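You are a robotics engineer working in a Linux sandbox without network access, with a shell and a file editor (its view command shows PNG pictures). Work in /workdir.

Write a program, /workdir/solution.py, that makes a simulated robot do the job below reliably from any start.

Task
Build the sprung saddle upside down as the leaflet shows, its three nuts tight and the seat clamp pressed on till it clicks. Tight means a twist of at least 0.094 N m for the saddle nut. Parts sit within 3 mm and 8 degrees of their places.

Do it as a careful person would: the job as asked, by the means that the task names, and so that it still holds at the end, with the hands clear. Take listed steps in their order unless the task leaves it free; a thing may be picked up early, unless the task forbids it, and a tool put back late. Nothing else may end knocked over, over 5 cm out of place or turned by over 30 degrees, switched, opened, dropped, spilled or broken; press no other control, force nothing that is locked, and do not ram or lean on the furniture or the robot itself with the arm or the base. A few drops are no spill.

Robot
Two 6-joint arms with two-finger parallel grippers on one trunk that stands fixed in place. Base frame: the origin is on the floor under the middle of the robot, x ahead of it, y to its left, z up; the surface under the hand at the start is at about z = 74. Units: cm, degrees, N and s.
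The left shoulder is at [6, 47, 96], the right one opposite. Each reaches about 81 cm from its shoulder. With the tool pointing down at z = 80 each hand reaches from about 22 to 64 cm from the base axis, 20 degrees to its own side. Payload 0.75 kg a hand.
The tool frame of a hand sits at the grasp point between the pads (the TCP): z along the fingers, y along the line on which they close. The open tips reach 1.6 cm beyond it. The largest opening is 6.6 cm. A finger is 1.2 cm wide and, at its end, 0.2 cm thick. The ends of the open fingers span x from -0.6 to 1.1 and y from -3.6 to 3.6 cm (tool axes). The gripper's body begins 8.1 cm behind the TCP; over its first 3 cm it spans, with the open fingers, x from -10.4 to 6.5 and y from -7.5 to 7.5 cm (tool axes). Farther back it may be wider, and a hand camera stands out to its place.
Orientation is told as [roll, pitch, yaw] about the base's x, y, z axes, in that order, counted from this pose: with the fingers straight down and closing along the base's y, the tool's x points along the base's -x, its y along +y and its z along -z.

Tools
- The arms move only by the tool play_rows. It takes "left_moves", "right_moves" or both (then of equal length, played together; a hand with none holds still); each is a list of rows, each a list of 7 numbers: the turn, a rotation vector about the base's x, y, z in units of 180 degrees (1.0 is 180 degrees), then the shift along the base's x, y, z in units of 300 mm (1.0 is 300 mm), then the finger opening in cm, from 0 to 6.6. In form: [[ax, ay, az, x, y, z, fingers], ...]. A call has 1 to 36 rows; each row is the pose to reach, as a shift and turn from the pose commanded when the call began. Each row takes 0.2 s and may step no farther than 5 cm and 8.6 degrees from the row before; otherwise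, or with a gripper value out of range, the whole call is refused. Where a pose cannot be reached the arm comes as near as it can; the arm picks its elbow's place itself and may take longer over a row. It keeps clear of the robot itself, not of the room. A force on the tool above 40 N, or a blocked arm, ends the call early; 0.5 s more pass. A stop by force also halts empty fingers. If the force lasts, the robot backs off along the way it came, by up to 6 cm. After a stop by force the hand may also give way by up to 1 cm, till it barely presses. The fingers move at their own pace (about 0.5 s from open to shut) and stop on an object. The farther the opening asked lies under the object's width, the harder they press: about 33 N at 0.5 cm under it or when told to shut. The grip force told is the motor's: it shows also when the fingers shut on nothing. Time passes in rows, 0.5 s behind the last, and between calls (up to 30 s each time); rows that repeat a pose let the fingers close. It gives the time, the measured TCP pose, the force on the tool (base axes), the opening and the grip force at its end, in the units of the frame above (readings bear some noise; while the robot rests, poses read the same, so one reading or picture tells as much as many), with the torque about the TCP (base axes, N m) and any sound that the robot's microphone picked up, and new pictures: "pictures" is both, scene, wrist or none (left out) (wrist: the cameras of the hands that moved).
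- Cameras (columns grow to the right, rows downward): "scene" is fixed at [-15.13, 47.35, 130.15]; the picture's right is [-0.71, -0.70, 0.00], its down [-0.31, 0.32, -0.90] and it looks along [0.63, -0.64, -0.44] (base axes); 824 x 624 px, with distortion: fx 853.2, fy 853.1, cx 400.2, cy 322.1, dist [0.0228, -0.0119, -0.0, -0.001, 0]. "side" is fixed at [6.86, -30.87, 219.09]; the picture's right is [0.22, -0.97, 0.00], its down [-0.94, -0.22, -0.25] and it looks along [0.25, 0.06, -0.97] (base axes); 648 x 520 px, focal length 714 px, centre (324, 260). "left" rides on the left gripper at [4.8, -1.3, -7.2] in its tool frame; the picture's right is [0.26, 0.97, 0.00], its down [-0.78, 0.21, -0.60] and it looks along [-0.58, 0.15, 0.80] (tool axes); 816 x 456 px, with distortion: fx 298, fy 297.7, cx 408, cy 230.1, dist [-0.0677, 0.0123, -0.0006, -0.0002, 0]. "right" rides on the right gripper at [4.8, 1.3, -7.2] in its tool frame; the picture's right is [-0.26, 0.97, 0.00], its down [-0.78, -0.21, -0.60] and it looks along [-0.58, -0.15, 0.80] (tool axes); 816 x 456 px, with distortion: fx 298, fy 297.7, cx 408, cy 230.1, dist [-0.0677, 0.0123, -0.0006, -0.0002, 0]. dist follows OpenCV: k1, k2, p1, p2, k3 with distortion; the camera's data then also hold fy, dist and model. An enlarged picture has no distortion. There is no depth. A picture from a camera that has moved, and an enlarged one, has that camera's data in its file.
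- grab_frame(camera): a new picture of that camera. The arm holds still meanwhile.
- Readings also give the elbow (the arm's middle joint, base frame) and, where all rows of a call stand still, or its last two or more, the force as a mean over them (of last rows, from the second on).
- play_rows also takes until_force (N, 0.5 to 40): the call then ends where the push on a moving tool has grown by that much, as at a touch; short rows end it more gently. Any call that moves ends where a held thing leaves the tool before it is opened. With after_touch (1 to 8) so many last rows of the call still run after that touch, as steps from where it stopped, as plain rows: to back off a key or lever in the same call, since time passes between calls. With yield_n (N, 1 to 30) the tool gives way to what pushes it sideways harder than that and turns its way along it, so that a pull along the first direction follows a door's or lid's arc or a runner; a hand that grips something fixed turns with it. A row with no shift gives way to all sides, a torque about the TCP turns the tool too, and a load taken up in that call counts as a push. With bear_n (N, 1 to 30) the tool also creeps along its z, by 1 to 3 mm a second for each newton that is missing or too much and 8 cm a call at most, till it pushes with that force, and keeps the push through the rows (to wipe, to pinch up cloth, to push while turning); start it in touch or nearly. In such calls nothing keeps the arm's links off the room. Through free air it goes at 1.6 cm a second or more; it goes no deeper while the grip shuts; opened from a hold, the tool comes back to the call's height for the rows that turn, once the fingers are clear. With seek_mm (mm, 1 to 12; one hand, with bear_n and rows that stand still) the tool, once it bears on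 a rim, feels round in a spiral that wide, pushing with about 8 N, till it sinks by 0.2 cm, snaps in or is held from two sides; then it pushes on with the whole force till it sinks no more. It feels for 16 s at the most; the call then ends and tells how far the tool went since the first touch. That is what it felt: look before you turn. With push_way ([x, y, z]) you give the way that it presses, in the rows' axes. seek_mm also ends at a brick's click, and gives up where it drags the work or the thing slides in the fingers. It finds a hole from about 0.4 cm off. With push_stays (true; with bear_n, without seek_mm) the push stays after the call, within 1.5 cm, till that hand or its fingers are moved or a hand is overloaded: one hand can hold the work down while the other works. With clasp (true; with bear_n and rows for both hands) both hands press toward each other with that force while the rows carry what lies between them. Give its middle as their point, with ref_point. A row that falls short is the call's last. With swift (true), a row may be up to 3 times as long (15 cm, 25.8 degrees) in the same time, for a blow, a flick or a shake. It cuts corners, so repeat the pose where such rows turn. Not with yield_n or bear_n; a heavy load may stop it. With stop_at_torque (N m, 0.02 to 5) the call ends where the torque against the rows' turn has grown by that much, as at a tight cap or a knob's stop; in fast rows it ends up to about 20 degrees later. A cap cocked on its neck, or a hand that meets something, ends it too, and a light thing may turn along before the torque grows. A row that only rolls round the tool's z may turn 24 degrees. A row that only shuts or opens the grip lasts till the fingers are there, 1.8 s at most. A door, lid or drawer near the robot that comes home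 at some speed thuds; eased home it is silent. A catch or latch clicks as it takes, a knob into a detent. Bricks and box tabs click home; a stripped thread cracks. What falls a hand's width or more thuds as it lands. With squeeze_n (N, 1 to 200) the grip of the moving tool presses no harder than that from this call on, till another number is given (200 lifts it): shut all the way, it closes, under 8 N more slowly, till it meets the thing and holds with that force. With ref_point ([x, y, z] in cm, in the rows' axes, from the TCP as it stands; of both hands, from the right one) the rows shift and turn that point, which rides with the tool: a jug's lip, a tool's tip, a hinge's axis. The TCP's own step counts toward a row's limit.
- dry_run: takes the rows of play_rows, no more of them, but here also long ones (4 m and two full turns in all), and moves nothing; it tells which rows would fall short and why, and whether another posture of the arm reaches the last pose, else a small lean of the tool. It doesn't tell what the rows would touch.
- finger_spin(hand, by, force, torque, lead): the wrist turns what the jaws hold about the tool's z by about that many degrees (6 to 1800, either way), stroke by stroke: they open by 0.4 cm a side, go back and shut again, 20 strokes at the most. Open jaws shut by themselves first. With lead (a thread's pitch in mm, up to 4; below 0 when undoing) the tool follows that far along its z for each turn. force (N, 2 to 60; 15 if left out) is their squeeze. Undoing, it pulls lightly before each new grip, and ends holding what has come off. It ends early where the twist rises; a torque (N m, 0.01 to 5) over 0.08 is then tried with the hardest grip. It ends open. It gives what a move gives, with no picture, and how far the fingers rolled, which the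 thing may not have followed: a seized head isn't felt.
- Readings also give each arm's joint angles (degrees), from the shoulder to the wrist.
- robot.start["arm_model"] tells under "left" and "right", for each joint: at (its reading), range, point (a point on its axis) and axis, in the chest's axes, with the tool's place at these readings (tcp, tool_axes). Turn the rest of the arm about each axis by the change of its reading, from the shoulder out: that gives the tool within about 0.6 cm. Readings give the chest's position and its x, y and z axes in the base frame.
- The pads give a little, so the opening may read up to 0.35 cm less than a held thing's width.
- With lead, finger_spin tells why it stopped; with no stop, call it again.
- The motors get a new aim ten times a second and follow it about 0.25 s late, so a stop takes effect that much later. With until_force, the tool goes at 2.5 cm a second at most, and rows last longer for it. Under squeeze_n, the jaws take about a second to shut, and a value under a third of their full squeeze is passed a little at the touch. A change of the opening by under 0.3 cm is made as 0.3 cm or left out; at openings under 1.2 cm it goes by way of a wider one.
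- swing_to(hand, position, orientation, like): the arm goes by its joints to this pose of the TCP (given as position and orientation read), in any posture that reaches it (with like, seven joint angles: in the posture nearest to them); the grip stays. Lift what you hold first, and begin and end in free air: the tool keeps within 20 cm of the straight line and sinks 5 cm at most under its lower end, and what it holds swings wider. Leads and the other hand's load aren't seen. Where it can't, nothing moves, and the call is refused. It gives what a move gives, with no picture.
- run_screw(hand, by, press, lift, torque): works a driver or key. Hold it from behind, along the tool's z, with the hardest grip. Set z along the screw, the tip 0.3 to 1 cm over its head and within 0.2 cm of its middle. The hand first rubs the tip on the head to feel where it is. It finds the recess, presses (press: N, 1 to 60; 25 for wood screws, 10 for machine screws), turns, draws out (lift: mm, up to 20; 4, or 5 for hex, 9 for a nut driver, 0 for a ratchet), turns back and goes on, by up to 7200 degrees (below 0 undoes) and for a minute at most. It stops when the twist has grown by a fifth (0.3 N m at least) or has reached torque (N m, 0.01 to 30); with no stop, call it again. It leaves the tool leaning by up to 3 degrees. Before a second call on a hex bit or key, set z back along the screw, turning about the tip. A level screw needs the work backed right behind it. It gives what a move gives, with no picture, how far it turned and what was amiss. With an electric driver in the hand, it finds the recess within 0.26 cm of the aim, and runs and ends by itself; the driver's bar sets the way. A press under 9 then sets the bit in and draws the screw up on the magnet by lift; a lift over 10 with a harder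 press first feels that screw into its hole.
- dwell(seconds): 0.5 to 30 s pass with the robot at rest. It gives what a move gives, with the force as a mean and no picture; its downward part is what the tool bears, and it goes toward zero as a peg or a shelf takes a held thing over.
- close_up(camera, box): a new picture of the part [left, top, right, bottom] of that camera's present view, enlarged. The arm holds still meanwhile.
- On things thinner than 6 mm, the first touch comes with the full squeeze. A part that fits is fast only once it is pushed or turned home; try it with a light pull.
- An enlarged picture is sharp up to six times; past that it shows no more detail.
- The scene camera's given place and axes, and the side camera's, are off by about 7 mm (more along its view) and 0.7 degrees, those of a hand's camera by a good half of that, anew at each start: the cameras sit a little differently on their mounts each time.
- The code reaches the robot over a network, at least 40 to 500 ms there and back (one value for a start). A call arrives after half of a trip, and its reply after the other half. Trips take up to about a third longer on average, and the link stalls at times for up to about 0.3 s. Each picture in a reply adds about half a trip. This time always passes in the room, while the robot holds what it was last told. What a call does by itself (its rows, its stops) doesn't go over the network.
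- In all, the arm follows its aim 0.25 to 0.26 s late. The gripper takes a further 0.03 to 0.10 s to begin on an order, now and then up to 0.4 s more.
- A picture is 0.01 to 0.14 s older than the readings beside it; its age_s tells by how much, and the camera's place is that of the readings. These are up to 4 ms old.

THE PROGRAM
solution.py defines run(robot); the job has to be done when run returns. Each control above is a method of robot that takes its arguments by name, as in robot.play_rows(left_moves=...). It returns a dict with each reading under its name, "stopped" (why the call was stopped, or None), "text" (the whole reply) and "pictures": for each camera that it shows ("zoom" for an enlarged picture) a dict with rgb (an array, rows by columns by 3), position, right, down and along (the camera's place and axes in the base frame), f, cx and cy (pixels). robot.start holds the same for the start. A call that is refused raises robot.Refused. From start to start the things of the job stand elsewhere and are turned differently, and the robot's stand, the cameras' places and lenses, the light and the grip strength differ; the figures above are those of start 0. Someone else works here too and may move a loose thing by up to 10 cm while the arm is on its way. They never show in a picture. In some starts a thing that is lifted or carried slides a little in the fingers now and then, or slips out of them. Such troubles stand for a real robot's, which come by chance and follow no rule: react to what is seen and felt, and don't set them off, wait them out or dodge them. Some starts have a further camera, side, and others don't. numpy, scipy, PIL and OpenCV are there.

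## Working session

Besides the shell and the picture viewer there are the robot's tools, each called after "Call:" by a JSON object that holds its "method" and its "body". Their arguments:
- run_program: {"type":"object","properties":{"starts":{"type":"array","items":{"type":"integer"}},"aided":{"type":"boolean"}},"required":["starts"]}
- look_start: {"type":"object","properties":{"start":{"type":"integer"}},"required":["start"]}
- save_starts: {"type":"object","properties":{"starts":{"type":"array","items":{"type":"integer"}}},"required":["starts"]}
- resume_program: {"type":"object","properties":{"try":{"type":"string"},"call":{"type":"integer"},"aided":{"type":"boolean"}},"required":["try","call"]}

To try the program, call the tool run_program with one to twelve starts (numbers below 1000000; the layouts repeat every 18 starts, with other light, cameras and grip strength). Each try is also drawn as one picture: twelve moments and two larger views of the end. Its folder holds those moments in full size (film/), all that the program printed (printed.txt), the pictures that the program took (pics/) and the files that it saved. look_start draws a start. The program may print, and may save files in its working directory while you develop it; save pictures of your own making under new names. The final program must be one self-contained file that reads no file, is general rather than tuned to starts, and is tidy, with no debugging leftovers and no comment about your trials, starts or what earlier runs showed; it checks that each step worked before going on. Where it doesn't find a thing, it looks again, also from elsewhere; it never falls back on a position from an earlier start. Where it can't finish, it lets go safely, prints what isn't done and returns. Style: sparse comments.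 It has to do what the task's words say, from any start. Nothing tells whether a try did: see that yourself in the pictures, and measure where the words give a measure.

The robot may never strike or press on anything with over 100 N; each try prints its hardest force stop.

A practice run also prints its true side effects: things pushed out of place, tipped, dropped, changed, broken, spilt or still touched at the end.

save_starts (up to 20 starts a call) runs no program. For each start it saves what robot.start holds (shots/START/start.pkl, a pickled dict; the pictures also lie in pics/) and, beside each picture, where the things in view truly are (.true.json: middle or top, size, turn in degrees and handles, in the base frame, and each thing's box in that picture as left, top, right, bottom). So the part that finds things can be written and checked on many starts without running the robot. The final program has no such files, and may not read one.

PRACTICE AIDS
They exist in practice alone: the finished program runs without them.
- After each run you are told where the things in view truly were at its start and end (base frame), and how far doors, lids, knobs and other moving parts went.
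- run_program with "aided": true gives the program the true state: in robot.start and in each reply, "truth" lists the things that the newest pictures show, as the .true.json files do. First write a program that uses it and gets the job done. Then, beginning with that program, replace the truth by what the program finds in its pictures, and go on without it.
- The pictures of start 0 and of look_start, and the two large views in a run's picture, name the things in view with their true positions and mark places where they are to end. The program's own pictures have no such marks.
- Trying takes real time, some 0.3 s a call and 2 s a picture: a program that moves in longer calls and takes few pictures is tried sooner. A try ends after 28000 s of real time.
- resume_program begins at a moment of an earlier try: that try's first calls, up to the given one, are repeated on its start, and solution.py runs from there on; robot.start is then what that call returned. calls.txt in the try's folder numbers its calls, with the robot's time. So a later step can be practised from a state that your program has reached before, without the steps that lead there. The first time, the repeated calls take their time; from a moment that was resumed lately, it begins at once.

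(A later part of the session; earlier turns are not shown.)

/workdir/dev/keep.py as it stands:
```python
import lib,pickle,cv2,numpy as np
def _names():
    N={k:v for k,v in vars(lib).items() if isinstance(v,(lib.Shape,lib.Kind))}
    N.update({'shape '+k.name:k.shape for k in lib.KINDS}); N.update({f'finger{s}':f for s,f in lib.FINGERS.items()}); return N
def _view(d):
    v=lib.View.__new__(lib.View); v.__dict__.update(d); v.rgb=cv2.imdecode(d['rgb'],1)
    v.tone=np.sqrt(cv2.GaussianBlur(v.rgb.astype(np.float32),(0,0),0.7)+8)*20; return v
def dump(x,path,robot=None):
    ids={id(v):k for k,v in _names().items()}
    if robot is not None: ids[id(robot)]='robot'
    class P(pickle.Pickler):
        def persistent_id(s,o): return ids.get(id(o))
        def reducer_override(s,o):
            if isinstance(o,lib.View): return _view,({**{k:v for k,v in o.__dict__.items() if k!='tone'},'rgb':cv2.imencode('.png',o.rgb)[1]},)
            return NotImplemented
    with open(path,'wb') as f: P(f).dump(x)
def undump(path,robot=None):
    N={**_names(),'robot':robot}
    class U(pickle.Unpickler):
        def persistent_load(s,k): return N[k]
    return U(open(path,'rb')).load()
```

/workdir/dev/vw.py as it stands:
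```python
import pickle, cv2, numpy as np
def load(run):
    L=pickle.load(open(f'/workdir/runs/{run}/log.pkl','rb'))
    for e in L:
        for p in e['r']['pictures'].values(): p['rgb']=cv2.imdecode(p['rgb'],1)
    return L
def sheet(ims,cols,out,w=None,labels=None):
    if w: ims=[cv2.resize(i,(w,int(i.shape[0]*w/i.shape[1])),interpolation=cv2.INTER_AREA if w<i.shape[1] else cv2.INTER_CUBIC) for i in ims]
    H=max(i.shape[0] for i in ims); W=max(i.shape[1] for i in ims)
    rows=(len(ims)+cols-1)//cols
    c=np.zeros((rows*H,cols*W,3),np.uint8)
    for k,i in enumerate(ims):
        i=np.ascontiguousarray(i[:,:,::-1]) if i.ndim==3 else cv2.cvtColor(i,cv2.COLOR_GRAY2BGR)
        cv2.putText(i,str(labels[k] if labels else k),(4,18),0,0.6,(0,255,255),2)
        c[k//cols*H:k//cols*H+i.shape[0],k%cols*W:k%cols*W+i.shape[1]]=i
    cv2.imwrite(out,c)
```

```bash
cd /workdir; cat src/h_job.py; cat dev/dbg.py dev/e1.py dev/lg.sh
```

```text
# ---------------------------------------------------------------- looking, taking and putting

AREA = np.array([[-21.0, -44], [25, 48]])


class Worker:
    def __init__(self, robot):
        self.robot, self.site = robot, Site()
        self.left, self.right = self.arms = [Arm(robot, side) for side in ("left", "right")]
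        self.working, self.eyes = None, []

    # -- getting about

    def relief(self, arm):
        return self.site.relief(arm.held, unseen=True)

    def park(self, arm):
        home = inverse(inv(arm.shoulder) @ pose((28, 48 * arm.sign, 106), DOWN))
        arm.follow(route(arm, self.relief(arm), home, arm.opening), learn=False)
        self.working = None

    def engage(self, arm):
        """Gets the other arm out of this one's way."""
        if self.working not in (None, arm):
            self.park(self.working)
        self.working = arm

    def travel(self, arm, hand, opening=None):
        self.engage(arm)
        path = route(arm, self.relief(arm), arm.joints(hand), max(arm.opening, opening or 0))
        arm.follow(path, opening=opening, learn=False)

    def settle(self, arm, hand, points, across=0.05, height=0.15, tries=8):
        """Brings the hand to a pose, and tells whether the given points of it came within the tolerances."""
        points = np.atleast_2d(points)
        targets = carry(hand, points)
        for k in range(tries + 1):
            miss = carry(arm.hand(), points) - targets
            level, off = k and abs(miss[:, 2].mean()) < height, norm(miss[:, :2], axis=1).max()
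            if level and off < across or k == tries:
                break
            if level and off < 0.25:
                arm.trim_wrist(points, targets)
            else:
                arm.glide(hand)
        if off > 0.35 + across or abs(miss[:, 2].mean()) > 0.45 + height:
            raise Trouble(f"the {arm.side} hand does not get to its place")
        return level and off < 1.5 * across

    # -- finding things

    def find_board(self, arm):
        site = self.site
        if site.robot is not None:
            arm.base = site.robot @ arm.shoulder
        for x, y, yaw in ((28, 14, 0), (26, 28, 0), (30, -2, 0), (34, 10, 40), (34, 10, -40)):
            if site.robot is None:
                self.travel(arm, pose((x, y * arm.sign, 104)) @ spin(Z, yaw) @ pose(R=DOWN))
            else:
                self.look_round(arm, grid((-10, 0, 10), (-10, 0, 10, 20), [PLATE]), 106, 1, register=False)
            if arm.mount is arm.drawn_mount:
                arm.find_mount()
            view = arm.view()
            if site.find_board(arm, view):
                return view
        raise Trouble("the saddle is nowhere to be seen")

    def look_round(self, arm, spots, height, count, need=None, register=True):
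        """Looks at the spots from so many new places; need tells how much each spot still wants looking at."""
        need = np.ones(len(spots)) if need is None else need
        hands, seen = outlooks(arm, self.relief(arm), spots, height)
        eyes, views = (hands @ arm.mount)[:, :3, 3], []
        for _ in range(count):
            worth = seen @ need / (1 + 0.05 * posture_cost(arm, hands) + 0.05 * norm(arm.joints(hands) - arm.q, axis=1))
            for eye in self.eyes[-8:]:
                worth *= np.where(norm(eyes - eye, axis=1) < 5, 0.2, 1)
            if worth.any():
                k = worth.argmax()
                self.travel(arm, hands[k], WIDE)
                self.eyes.append(eyes[k])
                need *= 1 - 0.6 * seen[k]
                views += self.site.look(arm) if register else []
        return views

    def survey(self, arms, low, high, height, count):
        spots = grid(*(np.arange(a, b + 1, 4) for a, b in zip(low, high)), [76])
        need = np.ones(len(spots))
        return [view for arm in arms for view in self.look_round(arm, spots, height, count, need)]

    def take_stock(self):
        for arm in self.arms:
            arm.rebase()
        self.park(self.left)
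        spots = grid(*(np.arange(a, b + 1, 4) for a, b in AREA.T), [76])
        views = []
        for arm in (self.right, self.left):
            views.append(self.find_board(arm))
            own = (spots[:, 1] - 5) * arm.sign > -4
            views += self.look_round(arm, spots[own], 103, 5)
        self.site.find_leaflet(views)
        self.find_parts(views, *AREA)

    def arms_for(self, place):
        return sorted(self.arms, key=lambda arm: norm(arm.base[:3, 3] - place) - 8 * (arm is self.working))

    def find_parts(self, views, low, high):
        """Searches the pictures, and has a closer look at each doubtful find."""
        site, wrong = self.site, []
        for part in site.find_parts(views, low, high):
            if site.accepts(part) and wrong.count(part.kind) < 4:
                arm = self.arms_for(part.place)[0]
                self.look_round(arm, part.place[None], 95, 1, register=False)
                site.parts.append(part)
                if self.measure(arm, part) < 0.4:
                    site.parts.remove(part)
                    site.mistaken.append((part.kind, part.place))
                    wrong.append(part.kind)

    def search(self):
        """Looks for what is missing: round where it was last seen, then everywhere from several heights."""
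        site = self.site
        rounds = [(self.arms[::-1] if self.working is self.right else self.arms, *AREA, z, 5) for z in (100, 106)]
        if site.last_lost is not None:
            low, high = (np.clip(site.last_lost[:2] + reach, *AREA) for reach in (-13, 13))
            rounds.insert(0, (self.arms_for(site.last_lost)[:1], low, high, 99, 4))
        for arms, low, high, height, count in rounds:
            if site.leaflet is None or any(map(site.missing, KINDS)):
                views = self.survey(arms, low, high, height, count)
                if site.leaflet is None:
                    site.find_leaflet(views)
                self.find_parts(views, low, high)

    def lose(self, part, why):
        self.site.lose(part)
        raise Trouble(f"the {part.kind.name} {why}")

    # -- measuring from close by

    def measure(self, arm, part):
        """Fits a loose part to new pictures, and tells how well it matches."""
        whole, close = self.site.look(arm, part, 2.5)
        kind, believed = part.kind, part.T

        def fit_from(T, free=False):
            part.T = T
            self.site.refit(part, [whole], (3, 3, 10), (0.6, 0.6, 0.4 if free else 0.15))
            rest = part.T if free else at_rest(part)
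            level, part.T = rest is not part.T, rest
            tilt, rise = (0.3, 0.03) if level else (2, 0.3 if free else 0.1)
            score = self.site.refit(part, [close], (tilt, tilt, 5), (0.2, 0.2, rise), (10, 6, 4, 3))
            score += 0.04 * level - 0.08 * free - 0.15 * part.on_edge
            found, part.T = part.T, believed
            return score, found

        rests, rolls = rests_near(part, 35, 0.6), {NUT: (0, 20, 40), CLAMP: (0, 9, -9)}.get(kind, [0])
        tries = [fit_from(T) for T in [believed] + [rest @ spin(Z, roll) for rest in rests for roll in rolls]]
        if max(map(score_of, tries)) < 0.54:
            scan, steps = Scan(close, 6), np.arange(-1.5, 1.6, 0.1)
            turned = [nudged(believed, np.r_[yaw * DEG * Z, 0 * Z], part.place) for yaw in range(-24, 25, 6)]
            for postures in (turned + rests, askew(part)):
                found = best_places([scan], kind.shape, postures, grid(steps, steps, [0]), 80)
                tries += [fit_from(T, free) for _, T in found[:3] for free in (False, True)]
        score, T = max(tries, key=score_of)
        part.T = T if score > 0.32 else believed
        return score

    def sight(self, arm, part):
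        if self.measure(arm, part) <= 0.32:
            self.lose(part, "is not where it was")

    def feel_grip(self, arm, least=0.2):
        """Measures how the held part sits between the fingers."""
        part, kind = arm.held, arm.held.kind
        if not arm.has(kind):
            raise Trouble(f"the {kind.name} has slipped")
        whole, close = views = self.site.look(arm, part, 1.5)
        hand = arm.hand()
        axes, pad = hand[:3, :3], carry(hand, kind.pad)
        whole.screens = close.screens = close.fingers + self.site.nest[1:]

        def fit_from(T, reaches=(8, 5, 3, 3)):
            aside = carry(inv(hand) @ T, kind.spot)[1]
            T = shifted(T, (np.clip(aside, -0.05, 0.05) - aside) * axes[:, 1])
            fit = Fit([(close, [(kind.shape, T)])], pad, stiffness((2, 6, 2), (0.2, 0.04, 0.2), axes), reaches)
            beyond = carry(inv(hand) @ fit.move @ T, kind.spot)[2] - TIP - 0.35
            return fit.score - (kind is not FRAME) * max(beyond, 0), fit.move @ T

        def pitched(T, degrees, pivot):
            return nudged(T, np.r_[axes[:, 1] * degrees * DEG, 0 * Z], pivot)

        def climb(T):
            top = max((fit_from(T), fit_from(T, (20, 12, 7, 4, 3))), key=score_of)
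            for _ in range(4):
                spot = carry(top[1], kind.spot)
                others = [shifted(top[1], 0.1 * sign * axes[:, k]) for k in (0, 2) for sign in (1, -1)]
                others += [shifted(pitched(top[1], degrees, spot), depth * unit(spot - close.eye))
                           for degrees in (0, 8, -8) for depth in (0, 0.25, -0.25)]
                new = max(map(fit_from, others), key=score_of)
                if new[0] < top[0] + 0.015:
                    break
                top = new
            return top

        tries = [climb(part.T)]
        if tries[0][0] < 0.6:
            postures = [pitched(part.T, degrees, pad) for degrees in range(-54, 55, 6)]
            slides = grid(np.arange(-1.2, 1.3, 0.08), [0], np.arange(-0.8, 1.3, 0.08)) @ axes.T
            tries += [climb(T) for _, T in best_places([Scan(close, 5)], kind.shape, postures, slides, 80)[:3]]
        score, T = max(tries, key=lambda entry: entry[0] + 0.03 * (entry is tries[0]))
        if score < least:
            raise Trouble(f"it cannot be seen how the {kind.name} sits in the fingers")
        if score > 0.2:
            part.T, arm.grip = T, inv(hand) @ T
        return score, views

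    # -- taking and putting

    def pick(self, arm, part, hand, grip):
        kind, place, way = part.kind, part.place, hand[:3, 2]
        self.travel(arm, shifted(hand, 3.5 * Z), kind.gap)
        self.sight(arm, part)
        hand = nearest(part.T @ kind.turns @ grip, hand)
        if norm(part.place - place) > 0.6 or angle(hand[:3, 2], way) > 15:
            raise Trouble(f"the {kind.name} lies otherwise than it seemed")
        part.T = hand @ inv(grip)
        room = hand_room(self.site.relief(part), hand, kind.gap, 0)[0] if kind.sink else 1
        self.settle(arm, shifted(hand, 1.2 * Z), kind.pad, 0.2, 0.4)
        if room > kind.sink:
            self.settle(arm, shifted(hand, -kind.sink * Z), kind.pad, 0.07)
        else:
            # A leaning hand slides forward as it presses on the floor.
            hand = shifted(hand, -0.45 * hand[:3, 2] * [1, 1, 0] * (kind is WASHER))
            self.settle(arm, shifted(hand, 0.2 * Z), kind.pad, 0.07)
            arm.glide(shifted(hand, -kind.sink * Z), learn=False)
        arm.set_fingers(0.0, squeeze_n=kind.squeeze)
        arm.play([arm.aim] * 3)
        if not arm.has(kind):
            part.misses += 1
            if part.misses % 3 == 0:
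                self.site.lose(part)
            raise Trouble(f"the fingers missed the {kind.name}")
        arm.held, arm.grip = part, inv(arm.hand()) @ part.T
        arm.grip[1, 3] -= carry(arm.grip, kind.spot)[1]
        rise = max(3, 1 - self.site.relief(part).room(part.skin, 0) * part.in_pan)
        arm.glide(shifted(arm.hand(), rise * Z), learn=False)
        self.feel_grip(arm)

    def aligned(self, arm, hand, T, level=True):
        """The hand pose next to the given one that puts the held part at T, or unless level only at its place."""
        kind = arm.held.kind
        if kind.sides <= 2:
            return nearest(T @ kind.turns @ inv(arm.grip), hand)
        R = (hand @ arm.grip)[:3, :3]
        if level:
            R = swing(R[:, 2], T[:3, 2] * np.sign(R[:, 2] @ T[:3, 2])) @ R
        return pose(T[:3, 3], R) @ inv(arm.grip)

    def hand_for(self, arm, stand, slant=0):
        """The best hand pose that brings the held part to the stand, or None. It may stay tilted by the slant."""
        kind, pad = arm.held.kind, pose(arm.held.kind.pad)
        hands = stand.T @ stand.turns @ inv(arm.grip) @ pad @ spin(Y, slant) @ inv(pad)
        under = carry(stand.T, kind.corners)[:, 2].min() - carry(hands[0] @ arm.grip, kind.corners)[:, 2].min()
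        hands = shifted(hands, (max(under, 0) if slant else 0) * Z)
        hands = np.vstack([shifted(hands, rise * Z) for rise in (0, 0.2, 0.45)])
        costs = hand_costs(arm, self.site.relief(arm.held), hands, kind.gap, stand.rise, 0.15)
        costs += np.repeat([0, 1.5, 4], len(stand.turns))
        usable = [hands[k] for k in np.argsort(costs)[:12] if costs[k] < np.inf]
        return next(filter(arm.clears_robot, usable), None)

    def let_go(self, arm, rise):
        part, arm.held = arm.held, None
        part.T = arm.hand() @ arm.grip
        arm.set_fingers(part.kind.gap)
        arm.glide(shifted(arm.hand(), rise * Z), learn=False)

    def set_down(self, arm, stand=None):
        """Puts the held part down at the stand, or else wherever it can be taken up well."""
        part, kind = arm.held, arm.held.kind
        hand = stand and self.hand_for(arm, stand)
        if hand is None:
            stands = sorted(relay_stands(self.arms, self.site.relief(part), kind), key=lambda s: s.costs.min())
            hands = (self.hand_for(arm, s, slant) for slant in (0, 15, -15, 30, -30, 50, -50) for s in stands)
            hand = next((hand for hand in hands if hand is not None), None)
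        if hand is None:
            raise Trouble(f"there is no place to put the {kind.name} down")
        T = hand @ arm.grip
        self.travel(arm, shifted(hand, 2.5 * Z))
        self.feel_grip(arm, -np.inf)
        hand = self.aligned(arm, hand, T)
        self.settle(arm, shifted(hand, 0.8 * Z), arm.grip[:3, 3], 0.4, 0.4)
        self.settle(arm, hand, arm.grip[:3, 3], 0.3, 0.12, tries=4)
        self.let_go(arm, 3.5)
        part.T = at_rest(part, 55 if kind.flat else 10, 1.5)
        self.sight(arm, part)

    def topple(self, nut):
        """Pushes over a nut that stands on edge."""
        ways = np.outer((1.6, -1.6), unit(nut.T[:3, 2] * [1, 1, 0]))
        stands = [Stand(self.arms, self.site.relief(), NUT, pose(nut.place + 0.3 * Z - way), ANY_WAY) for way in ways]
        costs = np.array([stand.costs for stand in stands])
        side, k, grip, heading = np.unravel_index(costs.argmin(), costs.shape)
        if costs.min() < np.inf:
            arm, hand = self.arms[k], stands[side].hands[grip, heading]
            self.travel(arm, shifted(hand, 3 * Z), 0.0)
< truncated lines 307-353 >
...ief, arm.hand(), arm.opening, 0.4)[0]
        arm.trim[:] = 0
        arm.aim_known = False
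        arm.glide(shifted(arm.hand(), np.clip(1.5 - room, 0.3, 10) * Z), learn=False)


def nearest(hands, hand):
    return hands[norm(hands[:, :3, :3] - hand[:3, :3], axis=(1, 2)).argmin()]
import lib, traceback, io, time
from lib import *
from rec import Rec
G=vars(lib); LOGF=open('log.txt','w'); NOW=[None]; JOB=[None]; _print=print
def say(*a): _print(f'[{NOW[0].n if NOW[0] else 0} {NOW[0].t if NOW[0] else 0:.0f}s]',*a,file=LOGF,flush=True)
G['print']=lambda *a: say('>>',*a,*([traceback.format_exc()] if sys.exc_info()[0] and not issubclass(sys.exc_info()[0],Trouble) else []))
def snap(view,things,tag,cols=((0,255,0),(255,0,255),(0,255,255))):
    im=view.rgb.copy()
    for t,c in zip(things,cols):
        if t: im=draw(view,t,im,c)
    os.makedirs('dbg',exist_ok=True); cv2.putText(im,tag,(5,im.shape[0]-8),0,.6,(255,255,0),2)
    cv2.imwrite(f'dbg/{NOW[0].n:04d}_{tag.split()[0]}.jpg',im[:,:,::-1],[cv2.IMWRITE_JPEG_QUALITY,85])
def wrap(robot,n=0):
    import cases
    NOW[0]=Rec(robot); NOW[0].n=n
    if robot.start.get('truth'): cases.install('cases',lambda:(NOW[0].n,NOW[0].truth))
    return NOW[0]
def hook(cls,name,before=None,after=None):
    f=getattr(cls,name); static=isinstance(cls.__dict__.get(name),staticmethod)
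    def g(*a,**k):
        if before: before(*a,**k)
        r=f(*a,**k)
        if after: after(r,*a,**k)
        return r
    setattr(cls,name,staticmethod(g) if static else g)
TN={'cushion':'spring cushion','spring':'coil spring','spacer':'nose spacer','washer':'saddle washer','nut':'saddle nut','rail frame':'rail frame','seat clamp':'seat clamp'}
SEEN={}
def off(part):
    T=NOW[0].truth
    if not T: return ''
    B=[t for t in T if t['name']=='saddle board']
    if B: SEEN['B']=np.array(B[0]['centre'])*[1,1,0]
    c=[t for t in T if t['name']==TN[part.kind.name]]
    if not c or 'B' not in SEEN: return 'true ?'
    t=min(c,key=lambda t:norm(np.array(t['centre'])-SEEN['B']-part.place))
    return f"err {part.place-np.array(t['centre'])+SEEN['B']} yaw {t.get('yaw')} tilt {t.get('tilt')}"
def tilt(T): return round(min(angle(T[:3,2],Z),angle(T[:3,2],-Z)),1)
def desc(p): return f'{p.kind.name} {p.place} yaw {yaw_of(p.T):.0f} tilt {tilt(p.T)} {off(p)}'
LAST={}
def _reg(tag,fit,s,arm,view):
    say('      reg',arm.side,tag,round(fit.score,2),fit.count,(fit.twist[:3]/DEG).round(2),(fit.twist[3:]*10).round(1),'chi',round(fit.twist@fit.prior@fit.twist,1))
    if fit.score<=.33 and fit.count>80: say('      reg FAILED',tag); snap(view,[s.nest],'regfail')
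hook(Site,'register',after=lambda r,s,arm,view: _reg('board',r,s,arm,view))
hook(Site,'track_saddle',after=lambda r,s,arm,views: _reg('saddle',r,s,arm,views[0]))
FOLLOW=open('follow.pkl','wb'); _follow=Arm.follow
def follow(s,path,*a,**k):
    q0,trim=s.q,s.trim.copy(); _follow(s,path,*a,**k); pickle.dump((NOW[0].n,s.side,q0,np.atleast_2d(path),trim,s.q,sys._getframe(1).f_code.co_name),FOLLOW); FOLLOW.flush()
Arm.follow=follow
hook(Arm,'wriggle',after=lambda r,arm,T,point,radius: say('     wriggled',radius,(10*(carry(arm.hand(),point)-carry(T,point))).round(1)))
hook(Site,'refit',after=lambda r,s,part,views,*a,**k: LAST.update(score=r,views=views,part=part))
_Fit=Fit.__init__
def _fit(s,*a,**k): _Fit(s,*a,**k); LAST['fit']=s
Fit.__init__=_fit
def tryhook(cls,name,fin):
    f=getattr(cls,name)
    def g(*a,**k):
        try: r=f(*a,**k)
        except Trouble: fin(None,*a,**k); raise
        fin(r,*a,**k); return r
    setattr(cls,name,g)
def _sight(r,s,arm,part): say('   sight',round(r,2),sys._getframe(2).f_code.co_name,desc(part)); snap(LAST['views'][0],[[part.thing]],f"sight {part.kind.name} {r:.2f}")
hook(Worker,'measure',after=_sight)
def _feel(r,s,arm,*a,**k):
    p=arm.held; say('   grip',r and round(r[0],2),'open',arm.opening,'at',carry(arm.grip,p.kind.spot),desc(p))
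    if r: snap(r[1][1],[[p.thing]],f"grip {p.kind.name} {r[0]:.2f}")
tryhook(Worker,'feel_grip',_feel)
def _seat(r,s,part,seat,views): p=Part(part.kind,r[2]); say('   seat',round(r[0],2),'off',round(r[1],2),desc(p),'saddle',s.site.saddle[:2,3],round(yaw_of(s.site.saddle),2)); snap(views[-1],[[p.thing]],f"seat {part.kind.name} {r[0]:.2f}")
hook(Job,'measure_seated',after=_seat)
def _nut(r,s,arm,nut): say('   nut',round(LAST['score'],2),'behind',r and round(r,1),desc(nut)); snap(LAST['views'][0],[[nut.thing]],f"nut {LAST['score']:.2f}")
tryhook(Job,'find_nut',_nut)
hook(Job,'stroke',after=lambda r,arm,d,c: say('   stroke',round(d),'stopped' if r else '','twist',round(arm.twist(),3),'open',arm.opening))
hook(Arm,'roll',after=lambda r,arm,*a,**k: LAST.setdefault('tw',[]).append(arm.twist()))
hook(Job,'try_twist',lambda *a: LAST.update(tw=[]),lambda r,arm,*a: say('   trial',round(r,3),np.round(LAST['tw'],2),'open',arm.opening))
hook(Worker,'pick',lambda s,arm,part,hand,grip: say('  pick',arm.side,desc(part),'lean',round(angle(hand[:3,2],-Z)),'q',(arm.joints(hand)/DEG).round()))
hook(Worker,'set_down',lambda s,arm,stand=None: say('  set_down',arm.side,stand and (stand.T[:3,3],tilt(stand.T))))
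hook(Worker,'recover',lambda s: say('  recover'))
hook(Worker,'survey',lambda s,arms,*a: say('  survey',[x.side for x in arms],*a))
def _settle(r,s,arm,hand,points,*a,**k): say('     settled' if r else '     unsettled',NOW[0].n-LAST['n0'],((carry(arm.hand(),np.atleast_2d(points))-carry(hand,np.atleast_2d(points)))*10).round(1).tolist())
hook(Worker,'settle',lambda *a,**k: LAST.update(n0=NOW[0].n),_settle)
hook(Job,'aim_at',after=lambda r,s,arm,seat,*a,**k: say('     aim',sys._getframe(2).f_code.co_name,np.round(miss(arm,*r),2),arm.reply[arm.side+'_ft_force']))
hook(Arm,'press',after=lambda r,arm,n: say('     press',n,arm.reply[arm.side+'_ft_force'],arm.reply.get('heard'),arm.hand()[:3,3]))
def _parts0(s,views,low,high):
    LAST['t0']=time.process_time(); LAST['had']=list(s.parts); dump((views,low,high,s),f'views_{NOW[0].n}.pkl')
def _parts(r,s,views,low,high):
    say('  find_parts cpu',round(time.process_time()-LAST['t0'],1),'missing',[k.name for k in KINDS if s.missing(k)],'leaflet',None if s.leaflet is None else (s.leaflet[:2,3],round(yaw_of(s.leaflet))))
    for p in s.parts:
        if p not in LAST['had']: say('     found',desc(p))
    say('     doubtful',len([p for p in r if s.accepts(p)]))
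hook(Site,'find_parts',_parts0,_parts)
from keep import dump,undump
def _install(job,seat):
    JOB[0]=job; k=SEATS.index(seat); job.robot.dwell(seconds=.5); dump(job,f'ck_{k}.pkl',job.robot); say('CHECKPOINT',k,seat.name,'cpu',round(time.process_time()))
hook(Job,'install',_install)
def guarded(f):
    try: f()
    except Exception: say(traceback.format_exc()); _print(traceback.format_exc()[-600:])
    say('END cpu',round(time.process_time()))
    _print(''.join(l for l in open('log.txt') if '>>' in l and 'done: ' not in l and '>> [' not in l or 'not done' in l)[-900:])
def whole(robot,upto=99):
    G['SEATS']=SEATS[:upto]; guarded(lambda: lib.run(wrap(robot)))
def resume(robot,run,k,upto=99):
    n=int([l for l in open(f'/workdir/runs/{run}/log.txt') if f'CHECKPOINT {k} ' in l][0][1:].split()[0])
    R=wrap(robot,n); job=undump(f'/workdir/runs/{run}/ck_{k}.pkl',R)
    for a in job.arms: a.read(robot.start)
    Job.take_stock=lambda s:None; Job.__init__=lambda s,robot:s.__dict__.update(job.__dict__); G['SEATS']=SEATS[k:upto]
    guarded(lambda: lib.run(R))
def from_case(robot,run,k,name):
    R=wrap(robot,int(name[:4])); job=undump(f'/workdir/runs/{run}/ck_{k}.pkl',R)
    views,arm,site,part,truth=undump(f'/workdir/runs/{run}/cases/{name}.pkl',R)
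    job.site=site; setattr(job,arm.side,arm); job.arms=[job.left,job.right]; job.working=arm
    for a in job.arms: a.read(robot.start)
    return job,arm,SEATS[k]
DROP={'left':None}
_play=Arm.play
def play(arm,aims,opening=None,**o):
    """injected drop: after so many cm of travel with a held part"""
    if DROP['left'] is not None and arm.held and not o and len(aims)>3:
        P=forward(np.vstack([arm.aim,*aims]))[:,:3,3]; d=np.cumsum(norm(np.diff(P,axis=0),axis=1))
        k=int(np.searchsorted(d,DROP['left']))
        if k<min(len(aims),33):
            DROP['left']=None; part=[*aims,aims[-1],aims[-1]][:k+3]; rows=arm.rows(part); key=arm.side+'_moves'
            for r in rows[key][k:]: r[6]=min(arm.opening+0.7,6.6)
            before=arm.q; arm.read(arm.robot.play_rows(**rows)); arm.aim=part[-1]; arm.forget(norm(arm.q-before))
            if not arm.reply['stopped']: arm.read(arm.robot.play_rows(**arm.rows([arm.aim]*4)))
            say('   INJECTED DROP',arm.held.kind.name,carry(arm.hand(),arm.grip[:3,3]),arm.opening)
            arm.aim,arm.aim_known=arm.lead(arm.q,0),False
            raise Stopped('the held thing left the tool')
        DROP['left']-=d[-1]
    return _play(arm,aims,opening,**o)
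Arm.play=play
def start_no(): return int(os.getcwd().split('start')[1])
def drop_test(robot):
    R=wrap(robot); n=start_no(); rng=np.random.default_rng(n); job=Job(R)
    def go():
        job.take_stock()
        others=[CUSHION,SPRING,SPACER,FRAME,CLAMP]
        for kind in (NUT,WASHER,others[n%5],NUT):
            seat=[s for s in SEATS if s.kind is kind][rng.integers(kind.count)]
            DROP['left']=rng.choice([rng.uniform(1,3.5),rng.uniform(3,10),rng.uniform(8,25)]); say('EPISODE',kind.name,round(DROP['left'],1))
            try:
                arm=job.persist(lambda a: job.bring(seat,a%4==3),5)
                say('>> OUTCOME',kind.name,'brought; missing',[k.name for k in KINDS if job.site.missing(k)],'dropped' if DROP['left'] is None else 'no drop'); DROP['left']=None
                job.persist(lambda a: arm.held and job.set_down(arm),2)
            except Trouble as e: say('>> OUTCOME',kind.name,'FAILED',e); job.recover()
            if R.t>430: break
    _loose=Site.loose; Site.loose=lambda s,kind: [p for p in _loose(s,kind) if DROP['left'] is None and getattr(s,'last_lost') is not None and norm(p.place-s.last_lost)<12 and not on_peg(p.place)] or [p for p in _loose(s,kind) if on_peg(p.place)] or _loose(s,kind)
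    guarded(go)
hook(Worker,'topple',lambda s,nut: say('  TOPPLE',desc(nut)))
def nut_test(robot):
    R=wrap(robot); n=start_no(); rng=np.random.default_rng(n); job=Job(R); site=job.site; ONLY=[None]
    def put(mode):
        if mode=='side':
            spots=[s.T[:3,3] for s in relay_stands(job.arms,site.relief(),NUT)]; p=spots[rng.integers(len(spots))]
            Ts=[NUT.laid(pose(p)@spin(Z,y)@spin(Y,85),BOARD_TOP+.12) for y in rng.permutation(12)*30]
        else:
            Ts=[pose(NUT_PEGS[k]+[0,0,.75])@spin(Z,y)@pose((.28,0,0))@spin(Y,28) for k in range(3) for y in rng.permutation(6)*60
                if all(norm(q.place-NUT_PEGS[k])>1.5 for q in site.parts)]
        for T in Ts:
            goal=Stand(job.arms,site.relief(),NUT,T,NUT.turns)
            src=[Stand(job.arms,site.relief(q),NUT,q.T,NUT.turns) for q in site.loose(NUT)]
            if first_leg(src,goal,[],4)[0]<20: break
        else: raise Trouble('no way to set it up')
        _rs=G['relay_stands']; G['relay_stands']=lambda *a:[]
        try: arm,stand=job.take(NUT,goal)
        finally: G['relay_stands']=_rs
        part=arm.held
        try: job.set_down(arm,stand)
        except Trouble as e: say('>> setup',e); job.recover()
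        if part in site.parts: site.lose(part)
        site.mistaken=[]; ONLY[0]=part.place
    def go():
        job.take_stock()
        for mode in ('side','side','side'):
            say('EPISODE',mode); ONLY[0]=None
            try:
                job.persist(lambda a: put(mode),2)
                arm=job.persist(lambda a: job.bring(SEATS[8],a%4==3),6)
                say('>> OUTCOME',mode,'brought; missing',[k.name for k in KINDS if site.missing(k)]); ONLY[0]=None
                job.persist(lambda a: arm.held and job.set_down(arm),2)
            except Trouble as e: say('>> OUTCOME',mode,'FAILED',e); job.recover()
            if R.t>270 or site.missing(NUT): break
    _loose=Site.loose; Site.loose=lambda s,kind: [p for p in _loose(s,kind) if ONLY[0] is None or norm(p.place-ONLY[0])<4] or (ONLY[0] is not None and not site.missing(NUT) and [[p for p in site.parts if p.kind is NUT][-1]]) or []
    guarded(go)
# python e1.py what kind [runs] : close fits against the truth
from lib import *
import lib,time
from keep import undump
TN={'cushion':'spring cushion','spring':'coil spring','spacer':'nose spacer','washer':'saddle washer','nut':'saddle nut','rail frame':'rail frame','seat clamp':'seat clamp'}
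def board(f):
    run=f.split('/')[-2] if '/data/' in f else f.split('/')[-3]
    n=int(run.split('start')[1])%18
    from aid import truth
    return np.array([t for t in truth(n) if t['name']=='saddle board'][0]['centre'])*[1,1,0]
def case(f):
    views,arm,site,part,truth=undump(f); site.look=lambda *a:views
    w=Job.__new__(Job); w.site=site; w.working=arm; return views,arm,site,part,truth,w
def error(f,part,truth):
    B=[t for t in truth if t['name']=='saddle board']; B=np.array(B[0]['centre'])*[1,1,0] if B else board(f)
    c=[t for t in truth if t['name']==TN[part.kind.name]]
    if not c: return np.full(3,np.nan),np.nan
    t=min(c,key=lambda t:norm(np.array(t['centre'])-B-part.place)); a=angle(part.T[:3,2],Z)
    tt=t.get('tilt') or 0
    return part.place-np.array(t['centre'])+B, min(a,180-a)-min(tt,180-tt)
def files(what): return sorted(glob.glob(f'/workdir/data/*/*_{what}.pkl')+glob.glob(f'/workdir/runs/*/cases/*_{what.replace("sight","measure")}.pkl'))
if __name__=='__main__':
    what=sys.argv[1]; want=sys.argv[2] if len(sys.argv)>2 else ''; pat=sys.argv[3] if len(sys.argv)>3 else ''; rows={}; ims=[]
    for f in files(what):
        if pat not in f: continue
        views,arm,site,part,truth,w=case(f)
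        if want not in part.kind.name: continue
        t=time.process_time(); score=0
        try:
            if what=='sight': score=w.measure(arm,part)
            elif what=='feel_grip': score=w.feel_grip(arm)[0]
        except Trouble as e: print(f[14:],e)
        t=time.process_time()-t; e,dt=error(f,part,truth)
        rows.setdefault(part.kind.name,[]).append([score,norm(e[:2]),e[2],dt,t])
        if norm(e[:2])>.22 or abs(e[2])>.2 or abs(dt)>4.5 or score<.45:
            print(f[14:],part.kind.name,round(score,2),e,round(dt,1)); im=draw(views[1],[part.thing]); cv2.putText(im,f[18:-14]+f' {score:.2f}',(5,25),0,.8,(255,255,0),2); ims.append(im)
    for k,r in rows.items():
        r=np.array(r); print(k,len(r),'score',np.percentile(r[:,0],[0,10,50]),'xy',np.nanpercentile(r[:,1],[50,90,100]),'z',np.nanpercentile(r[:,2],[0,10,50,90,100]),'tilt',np.nanpercentile(abs(r[:,3]),[50,90,100]),'cpu',r[:,4].mean().round(2))
    if ims: sheet(ims[:20],4,'/tmp/a.png',w=400)
#!/bin/bash
# run lo hi [extra grep -v pattern]
awk -v lo=$2 -v hi=$3 '{n=substr($1,2)+0; if(n>=lo&&n<=hi)print}' /workdir/runs/$1/log.txt | grep -Ev "${4:- reg [lr]}" | sed -E 's/ +/ /g; s/\[ /[/g; s/ \]/]/g; s/np.float64//g' | cut -c1-${W:-170}
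```

```bash
cd /workdir; sed -n 300,360p src/h_job.py; W=150 dev/lg.sh 034_start545 690 800 'XXXX'
```

```text
        ways = np.outer((1.6, -1.6), unit(nut.T[:3, 2] * [1, 1, 0]))
        stands = [Stand(self.arms, self.site.relief(), NUT, pose(nut.place + 0.3 * Z - way), ANY_WAY) for way in ways]
        costs = np.array([stand.costs for stand in stands])
        side, k, grip, heading = np.unravel_index(costs.argmin(), costs.shape)
        if costs.min() < np.inf:
            arm, hand = self.arms[k], stands[side].hands[grip, heading]
            self.travel(arm, shifted(hand, 3 * Z), 0.0)
            self.site.look(arm)
            self.settle(arm, hand, NUT.pad, 0.15)
            arm.glide(shifted(hand, 1.3 * ways[side]), learn=False)
        self.lose(nut, "stood on edge")

    def take(self, kind, goal):
        """Picks up a part of the kind, and tells the arm and the next stand on the way to the goal."""
        parts = [part for part in self.site.loose(kind) if part.in_pan] or self.site.loose(kind)
        if not parts:
            raise Trouble(f"a {kind.name} is nowhere to be seen")
        for part in parts:
            if part.on_edge:
                self.topple(part)
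        sources = [Stand(self.arms, self.site.relief(part), kind, at_rest(part), kind.turns) for part in parts]
        relays, toll = [], 8 if kind is WASHER else 4
        for _ in range(60):
            cost, n, k, grip, stand = first_leg(sources, goal, relays, toll)
            if not relays and not cost < min(source.costs.min() for source in sources) + goal.costs.min() + 6:
                relays = relay_stands(self.arms, self.site.relief(), kind)
                cost, n, k, grip, stand = first_leg(sources, goal, relays, toll)
            if cost == np.inf:
                break
            arm, source = self.arms[k], sources[n]
            self.engage(arm)
            ways = [(s, s.costs[k, grip].argmin()) for s in (source, stand)]
            barred = [(s, way) for s, way in ways if not arm.clears_robot(s.hands[grip, way])]
            for s, way in barred:
                s.costs[k, grip, way] = np.inf
            if not barred:
                self.pick(arm, parts[n], source.hands[grip, ways[0][1]], kind.grips[grip])
                return arm, stand
        self.lose(parts[0], "cannot be brought from where it is")

    def recover(self):
        """After a trouble: notes a lost part, and lifts the hand clear."""
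        arm = self.working
        if arm is None:
            return
        if arm.held:
            arm.held.T = arm.hand() @ arm.grip
        if arm.held and not arm.has(arm.held.kind):
            self.site.lose(arm.held)
            arm.held = None
        if not arm.held:
            arm.set_fingers(min(arm.opening + 1.0, WIDE))
        relief = self.relief(arm)
        room = relief.room(arm.held.skin, 0.4) if arm.held else hand_room(relief, arm.hand(), arm.opening, 0.4)[0]
        arm.trim[:] = 0
        arm.aim_known = False
        arm.glide(shifted(arm.hand(), np.clip(1.5 - room, 0.3, 10) * Z), learn=False)


def nearest(hands, hand):
    return hands[norm(hands[:, :3, :3] - hand[:3, :3], axis=(1, 2)).argmin()]
[690 1088s] reg right saddle 0.0 0 [0. 0. 0.] [0. 0. 0.] chi 0.0
[690 1088s] grip 0.61 open 1.22 at [0.56 -0. 1.5] nut [-10.52 29.07 79.3] yaw 59 tilt 1.6 err [-0.12 0.07 0.] yaw -90.0 tilt 0
[693 1092s] reg right board 0.84 231 [-0.01 0.05 -0.08] [-0.3 -0.2 0.] chi 0.9
[694 1092s] reg right saddle 0.68 306 [-0. 0. -0.26] [-0. 0.3 0.] chi 0.4
[694 1092s] grip 0.72 open 1.22 at [0.6 0. 1.45] nut [-8.75 1.34 85.32] yaw -1 tilt 0.8 err [-0.05 0.04 0.02] yaw -150.0 tilt 1
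[694 1092s] aim thread [0.16 2.28] [-0.4, 1.5, -0.7]
[695 1094s] settled 1 [[0.2, 0.1, 0.1]]
[696 1094s] reg right board 0.83 225 [0. -0. -0.02] [0. -0. -0.] chi 0.2
[697 1094s] reg right saddle 0.71 281 [-0. -0. 0.09] [0. 0.2 0.] chi 0.1
[697 1094s] grip 0.72 open 1.22 at [0.6 0. 1.45] nut [-8.74 1.26 84.24] yaw -1 tilt 0.3 err [-0.04 0.06 0.04] yaw -151.0 tilt 0
[697 1094s] aim thread [0.11 1.2] [1.9, 1.5, -0.5]
[702 1102s] settled 5 [[-0.3, -0.4, 0.1]]
[703 1107s] wriggled 0.1 [-0.9 -0.1 0.8]
[704 1107s] reg right board 0.86 209 [-0. 0.01 -0.01] [-0.1 0. -0.] chi 0.2
[705 1107s] reg right saddle 0.72 251 [0. -0.01 -0.] [0.1 0. 0.] chi 0.0
[705 1107s] grip 0.69 open 1.22 at [0.6 0. 1.45] nut [-8.84 1.23 83.07] yaw -1 tilt 0.2 err [-0.04 0.03 -0.03] yaw -151.0 tilt 0
[705 1107s] aim thread [0.01 0.03] [-1.8, -1.3, 5.9]
[708 1110s] reg right board 0.86 203 [0. 0.02 -0.01] [-0.1 -0. -0.1] chi 0.1
[709 1110s] reg right saddle 0.71 376 [0. -0.01 0.1] [0. 0.2 0.] chi 0.1
[709 1110s] seat 0.8 off 0.01 nut [-8.83 1.23 83.05] yaw -1 tilt 0.4 err [-0.03 0.03 -0.05] yaw -151.0 tilt 0 saddle [-0.05 0.08] -0.91
[711 1117s] reg right board 0.87 244 [-0.02 -0.01 -0.04] [0.1 0.1 -0.1] chi 0.4
[712 1117s] reg right saddle 0.63 169 [-0. -0.01 0.02] [-0.2 -0.2 0.1] chi 0.2
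[712 1117s] nut 0.71 behind -0.1 nut [-8.87 1.19 83.07] yaw -1 tilt 0.0 err [-0.07 -0.01 -0.03] yaw -151.0 tilt 0
[715 1123s] settled 3 [[0.2, 0.1, -0.4]]
[718 1138s] stroke 288 twist 0.051 open 1.25
[722 1144s] reg right board 0.88 165 [-0.03 -0.03 -0.03] [0.1 -0.1 -0.2] chi 0.7
[723 1144s] reg right saddle 0.61 153 [-0. 0. 0.14] [-1. -0.4 0.1] chi 1.4
[723 1144s] nut 0.64 behind 0.1 nut [-8.99 1.12 82.97] yaw 133 tilt 0.0 err [-0.09 0.02 -0.03] yaw -77.0 tilt 0
[724 1146s] settled 1 [[0.5, 0.3, -0.6]]
[727 1160s] stroke 301 twist 0.049 open 1.25
[731 1167s] reg right board 0.88 158 [-0.06 0.03 -0.05] [-0.2 -0.2 -0.1] chi 0.7
[732 1167s] reg right saddle 0.27 147 [-0. -0. -1.87] [0.6 -3.3 0.] chi 0.4
[732 1167s] reg FAILED saddle
[732 1167s] nut 0.1 behind None nut [-8.99 1.12 82.87] yaw -167 tilt 0.0 err [-0.19 0.22 -0.03] yaw -17.0 tilt 0
[732 1167s] >> the nut is not seen on its stud
[732 1167s] recover
[737 1172s] reg right board 0.88 189 [0.02 -0.05 -0.03] [0.2 0.2 -0.] chi 1.2
[738 1172s] reg right saddle 0.18 172 [0. -0. -0.02] [-0.1 0.3 -0.] chi 0.1
[738 1172s] reg FAILED saddle
[738 1172s] nut 0.17 behind 0.1 nut [-8.92 0.92 82.87] yaw -167 tilt 0.0 err [-0.12 0.02 -0.03] yaw -17.0 tilt 0
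[740 1176s] settled 2 [[0.5, 0.5, -0.1]]
[743 1189s] stroke 301 twist -0.058 open 1.25
[747 1196s] reg right board 0.89 155 [-0.04 -0.01 -0.06] [0.1 -0.1 -0.1] chi 0.7
[748 1196s] reg right saddle 0.53 152 [-0. -0.01 1.08] [0.6 -1.6 0.1] chi 0.3
[748 1196s] nut 0.1 behind None nut [-8.89 0.59 82.77] yaw -107 tilt 0.0 err [-0.09 -0.21 -0.03] yaw 42.0 tilt 0
[748 1196s] >> the nut is not seen on its stud
[748 1196s] recover
[753 1201s] reg right board 0.89 188 [-0.03 0. -0.02] [-0. -0.1 -0.1] chi 0.5
[754 1201s] reg right saddle 0.63 172 [0. -0. -0.19] [0. -0.1 0.] chi 0.2
[754 1201s] nut 0.08 behind None nut [-8.88 0.61 82.77] yaw -107 tilt 0.0 err [-0.08 -0.19 -0.03] yaw 42.0 tilt 0
[754 1201s] >> the nut is not seen on its stud
[754 1201s] recover
[759 1207s] reg right board 0.89 183 [-0. -0.02 -0.01] [0.1 0.1 -0.] chi 0.2
[760 1207s] reg right saddle 0.61 172 [0. -0. -0.17] [-0. -0.1 0.] chi 0.2
[760 1207s] nut 0.08 behind None nut [-8.88 0.62 82.77] yaw -107 tilt 0.0 err [-0.08 -0.18 -0.03] yaw 42.0 tilt 0
[760 1207s] >> the nut is not seen on its stud
[760 1207s] recover
[765 1213s] reg right board 0.88 183 [0. -0. 0.] [-0. 0.1 -0.] chi 0.1
[766 1213s] reg right saddle 0.63 172 [0. -0. -0.03] [-0. 0. 0.1] chi 0.1
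[766 1213s] nut 0.08 behind None nut [-8.89 0.63 82.77] yaw -108 tilt 0.0 err [-0.09 -0.17 -0.03] yaw 42.0 tilt 0
[766 1213s] >> the nut is not seen on its stud
[766 1213s] recover
[771 1218s] reg right board 0.88 182 [-0.01 0.01 -0.01] [-0.1 -0. -0.] chi 0.2
[772 1218s] reg right saddle 0.63 173 [0. -0. -0.05] [-0. -0.1 0.] chi 0.1
[772 1218s] nut 0.11 behind None nut [-8.89 0.62 82.77] yaw -108 tilt 0.0 err [-0.09 -0.18 -0.03] yaw 42.0 tilt 0
[772 1218s] >> the nut is not seen on its stud
[772 1218s] recover
[777 1224s] reg right board 0.88 184 [-0.01 0.01 -0.] [-0.1 -0. -0.] chi 0.1
[778 1224s] reg right saddle 0.64 172 [0. -0. 0.05] [0.1 -0. 0.] chi 0.1
[778 1224s] nut 0.09 behind -0.4 nut [-8.93 0.81 82.76] yaw -108 tilt 0.0 err [-0.13 0.01 -0.04] yaw 42.0 tilt 0
[780 1228s] settled 2 [[0.5, 0.7, -0.8]]
[783 1244s] stroke 301 twist 0.033 open 1.25
[787 1250s] reg right board 0.9 145 [-0.04 -0. -0.02] [0. -0.1 -0.1] chi 0.4
[788 1250s] reg right saddle 0.62 161 [-0. -0.01 -0.03] [0. 0. 0.1] chi 0.2
[788 1250s] nut 0.75 behind 0.2 nut [-8.92 0.82 82.65] yaw -48 tilt 0.0 err [-0.12 0.02 0.05] yaw 102.0 tilt 0
[789 1252s] settled 1 [[0.0, 0.0, -0.3]]
[792 1268s] stroke 301 twist 0.085 open 1.25
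[796 1274s] reg right board 0.88 147 [-0.01 -0.02 0.] [0.1 0. -0.1] chi 0.3
[797 1274s] reg right saddle 0.59 154 [-0.01 -0.01 0.1] [0.1 -0.3 0.1] chi 0.3
[797 1274s] nut 0.74 behind 0.5 nut [-8.92 0.79 82.54] yaw 12 tilt 0.0 err [-0.12 -0.01 0.04] yaw 162.0 tilt 0
[799 1278s] settled 2 [[0.1, 0.0, 0.2]]
```

```bash
cd /workdir/dev; cat lib.py | head -40; cat cases.py; ls /workdir/runs/*/cases/*find_nut.pkl | wc -l; ls /workdir/runs/; df -h /workdir | tail -1
```

```text
import glob,os,json,pickle,sys
os.environ.setdefault('OPENBLAS_NUM_THREADS','1')
for _f in sorted(glob.glob('/workdir/src/*.py')): exec(compile(open(_f).read(),_f,'exec'))
sys.path.insert(0,'/workdir/dev')
from vw import load,sheet
np.set_printoptions(precision=2,suppress=True,linewidth=200)
def draw(v,things,im=None,col=(0,255,0),k=1):
    if im is None:
        im=v.rgb.copy() if k==1 else cv2.resize(v.rgb,None,fx=k,fy=k,interpolation=cv2.INTER_CUBIC)
    P,T,W=v.outline(things)
    for p in v.pixel(P): cv2.circle(im,tuple(int(round(16*((a+.5)*k-.5))) for a in p),12,col,-1,cv2.LINE_AA,4)
    return im
def top(v,z,x0,x1,y0,y1,res,T=None):
    xs=np.arange(x1,x0,-res); ys=np.arange(y1,y0,-res)
    G=np.stack([*np.meshgrid(xs,ys,indexing='ij'),np.full((len(xs),len(ys)),z)],-1)
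    if T is not None: G=carry(T,G)
    g=v.pixel(G).astype(np.float32)
    return cv2.remap(v.rgb,g[...,0],g[...,1],cv2.INTER_CUBIC)
def pic(run,n,cam):
    b=f'/workdir/runs/{run}/pics/{n:03d}_{cam}'; p=json.load(open(b+'.json')); p['rgb']=cv2.imread(b+'.png')[:,:,::-1].copy(); return p
# hooks that store every close look as a test case
import lib,os,sys
from keep import dump
def install(folder,now):
    os.makedirs(folder,exist_ok=True); look=lib.Site.look
    def g(s,arm,part=None,margin=0):
        views=look(s,arm,part,margin); f=sys._getframe(1)
        if part:
            n,truth=now(); reply=arm.reply; arm.reply=None
            dump((views,arm,s,part,truth),f'{folder}/{n:04d}_{f.f_code.co_name}.pkl',arm.robot); arm.reply=reply
        return views
    lib.Site.look=g
1111
002_start0
003_start0
004_start1
004_start2
004_start3
004_start4
005_start0
005_start15
006_start1
006_start13
006_start3
006_start5
007_start0
007_start3
008_start0
009_start0
010_start1
010_start14
010_start16
010_start3
010_start5
010_start8
011_start0
011_start1
011_start3
012_start0
012_start11
012_start13
013_start0
014_start0
015_start0
016_start0
017_start11
018_start4
019_start0
019_start1
019_start11
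019_start14
019_start3
019_start4
020_start13
020_start2
020_start6
020_start8
021_start0
021_start1
021_start3
021_start4
021_start5
021_start7
022_start0
022_start1
022_start11
022_start3
022_start4
022_start7
023_start0
024_start0
025_start0
026_start0
027_start0
028_start182
028_start186
029_start368
029_start369
029_start370
029_start372
029_start373
029_start374
029_start375
029_start376
029_start377
030_start368
031_start0
031_start1
031_start11
031_start12
031_start14
031_start15
031_start16
031_start3
031_start4
031_start7
031_start8
032_start0
032_start1
032_start16
032_start3
032_start7
032_start8
033_start1
033_start16
033_start3
033_start7
034_start540
034_start541
034_start542
034_start543
034_start544
034_start545
034_start546
034_start547
034_start548
034_start551
034_start553
034_start556
/dev/vda        252G   15G   67G  19% /
```

```bash
cd /workdir; grep -h " nut [0-9]" runs/034_start*/log.txt | grep behind | sed -E 's/ +/ /g; s/\[ /[/g' | awk '{print $4}' | sort -n | awk '{a[NR]=$1} END {print NR; for(i=1;i<=60;i++) printf "%s ", a[i]; print ""; print a[int(NR/2)]}'; for r in runs/034_start*; do echo $r $(grep -c "reg FAILED saddle" $r/log.txt) $(grep -c "reg FAILED board" $r/log.txt); done
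```

```text
518
0.04 0.05 0.06 0.06 0.08 0.08 0.08 0.08 0.08 0.08 0.09 0.09 0.09 0.09 0.09 0.1 0.1 0.1 0.1 0.1 0.1 0.11 0.11 0.11 0.11 0.11 0.11 0.11 0.11 0.11 0.11 0.11 0.11 0.12 0.12 0.12 0.12 0.13 0.13 0.13 0.14 0.14 0.14 0.14 0.14 0.14 0.14 0.14 0.14 0.14 0.14 0.14 0.14 0.14 0.15 0.15 0.15 0.15 0.15 0.15 
0.72
runs/034_start540 0 0
runs/034_start541 0 0
runs/034_start542 0 0
runs/034_start543 1 0
runs/034_start544 0 0
runs/034_start545 2 0
runs/034_start546 0 0
runs/034_start547 0 0
runs/034_start548 0 0
runs/034_start551 0 0
runs/034_start553 0 0
runs/034_start556 0 0
```

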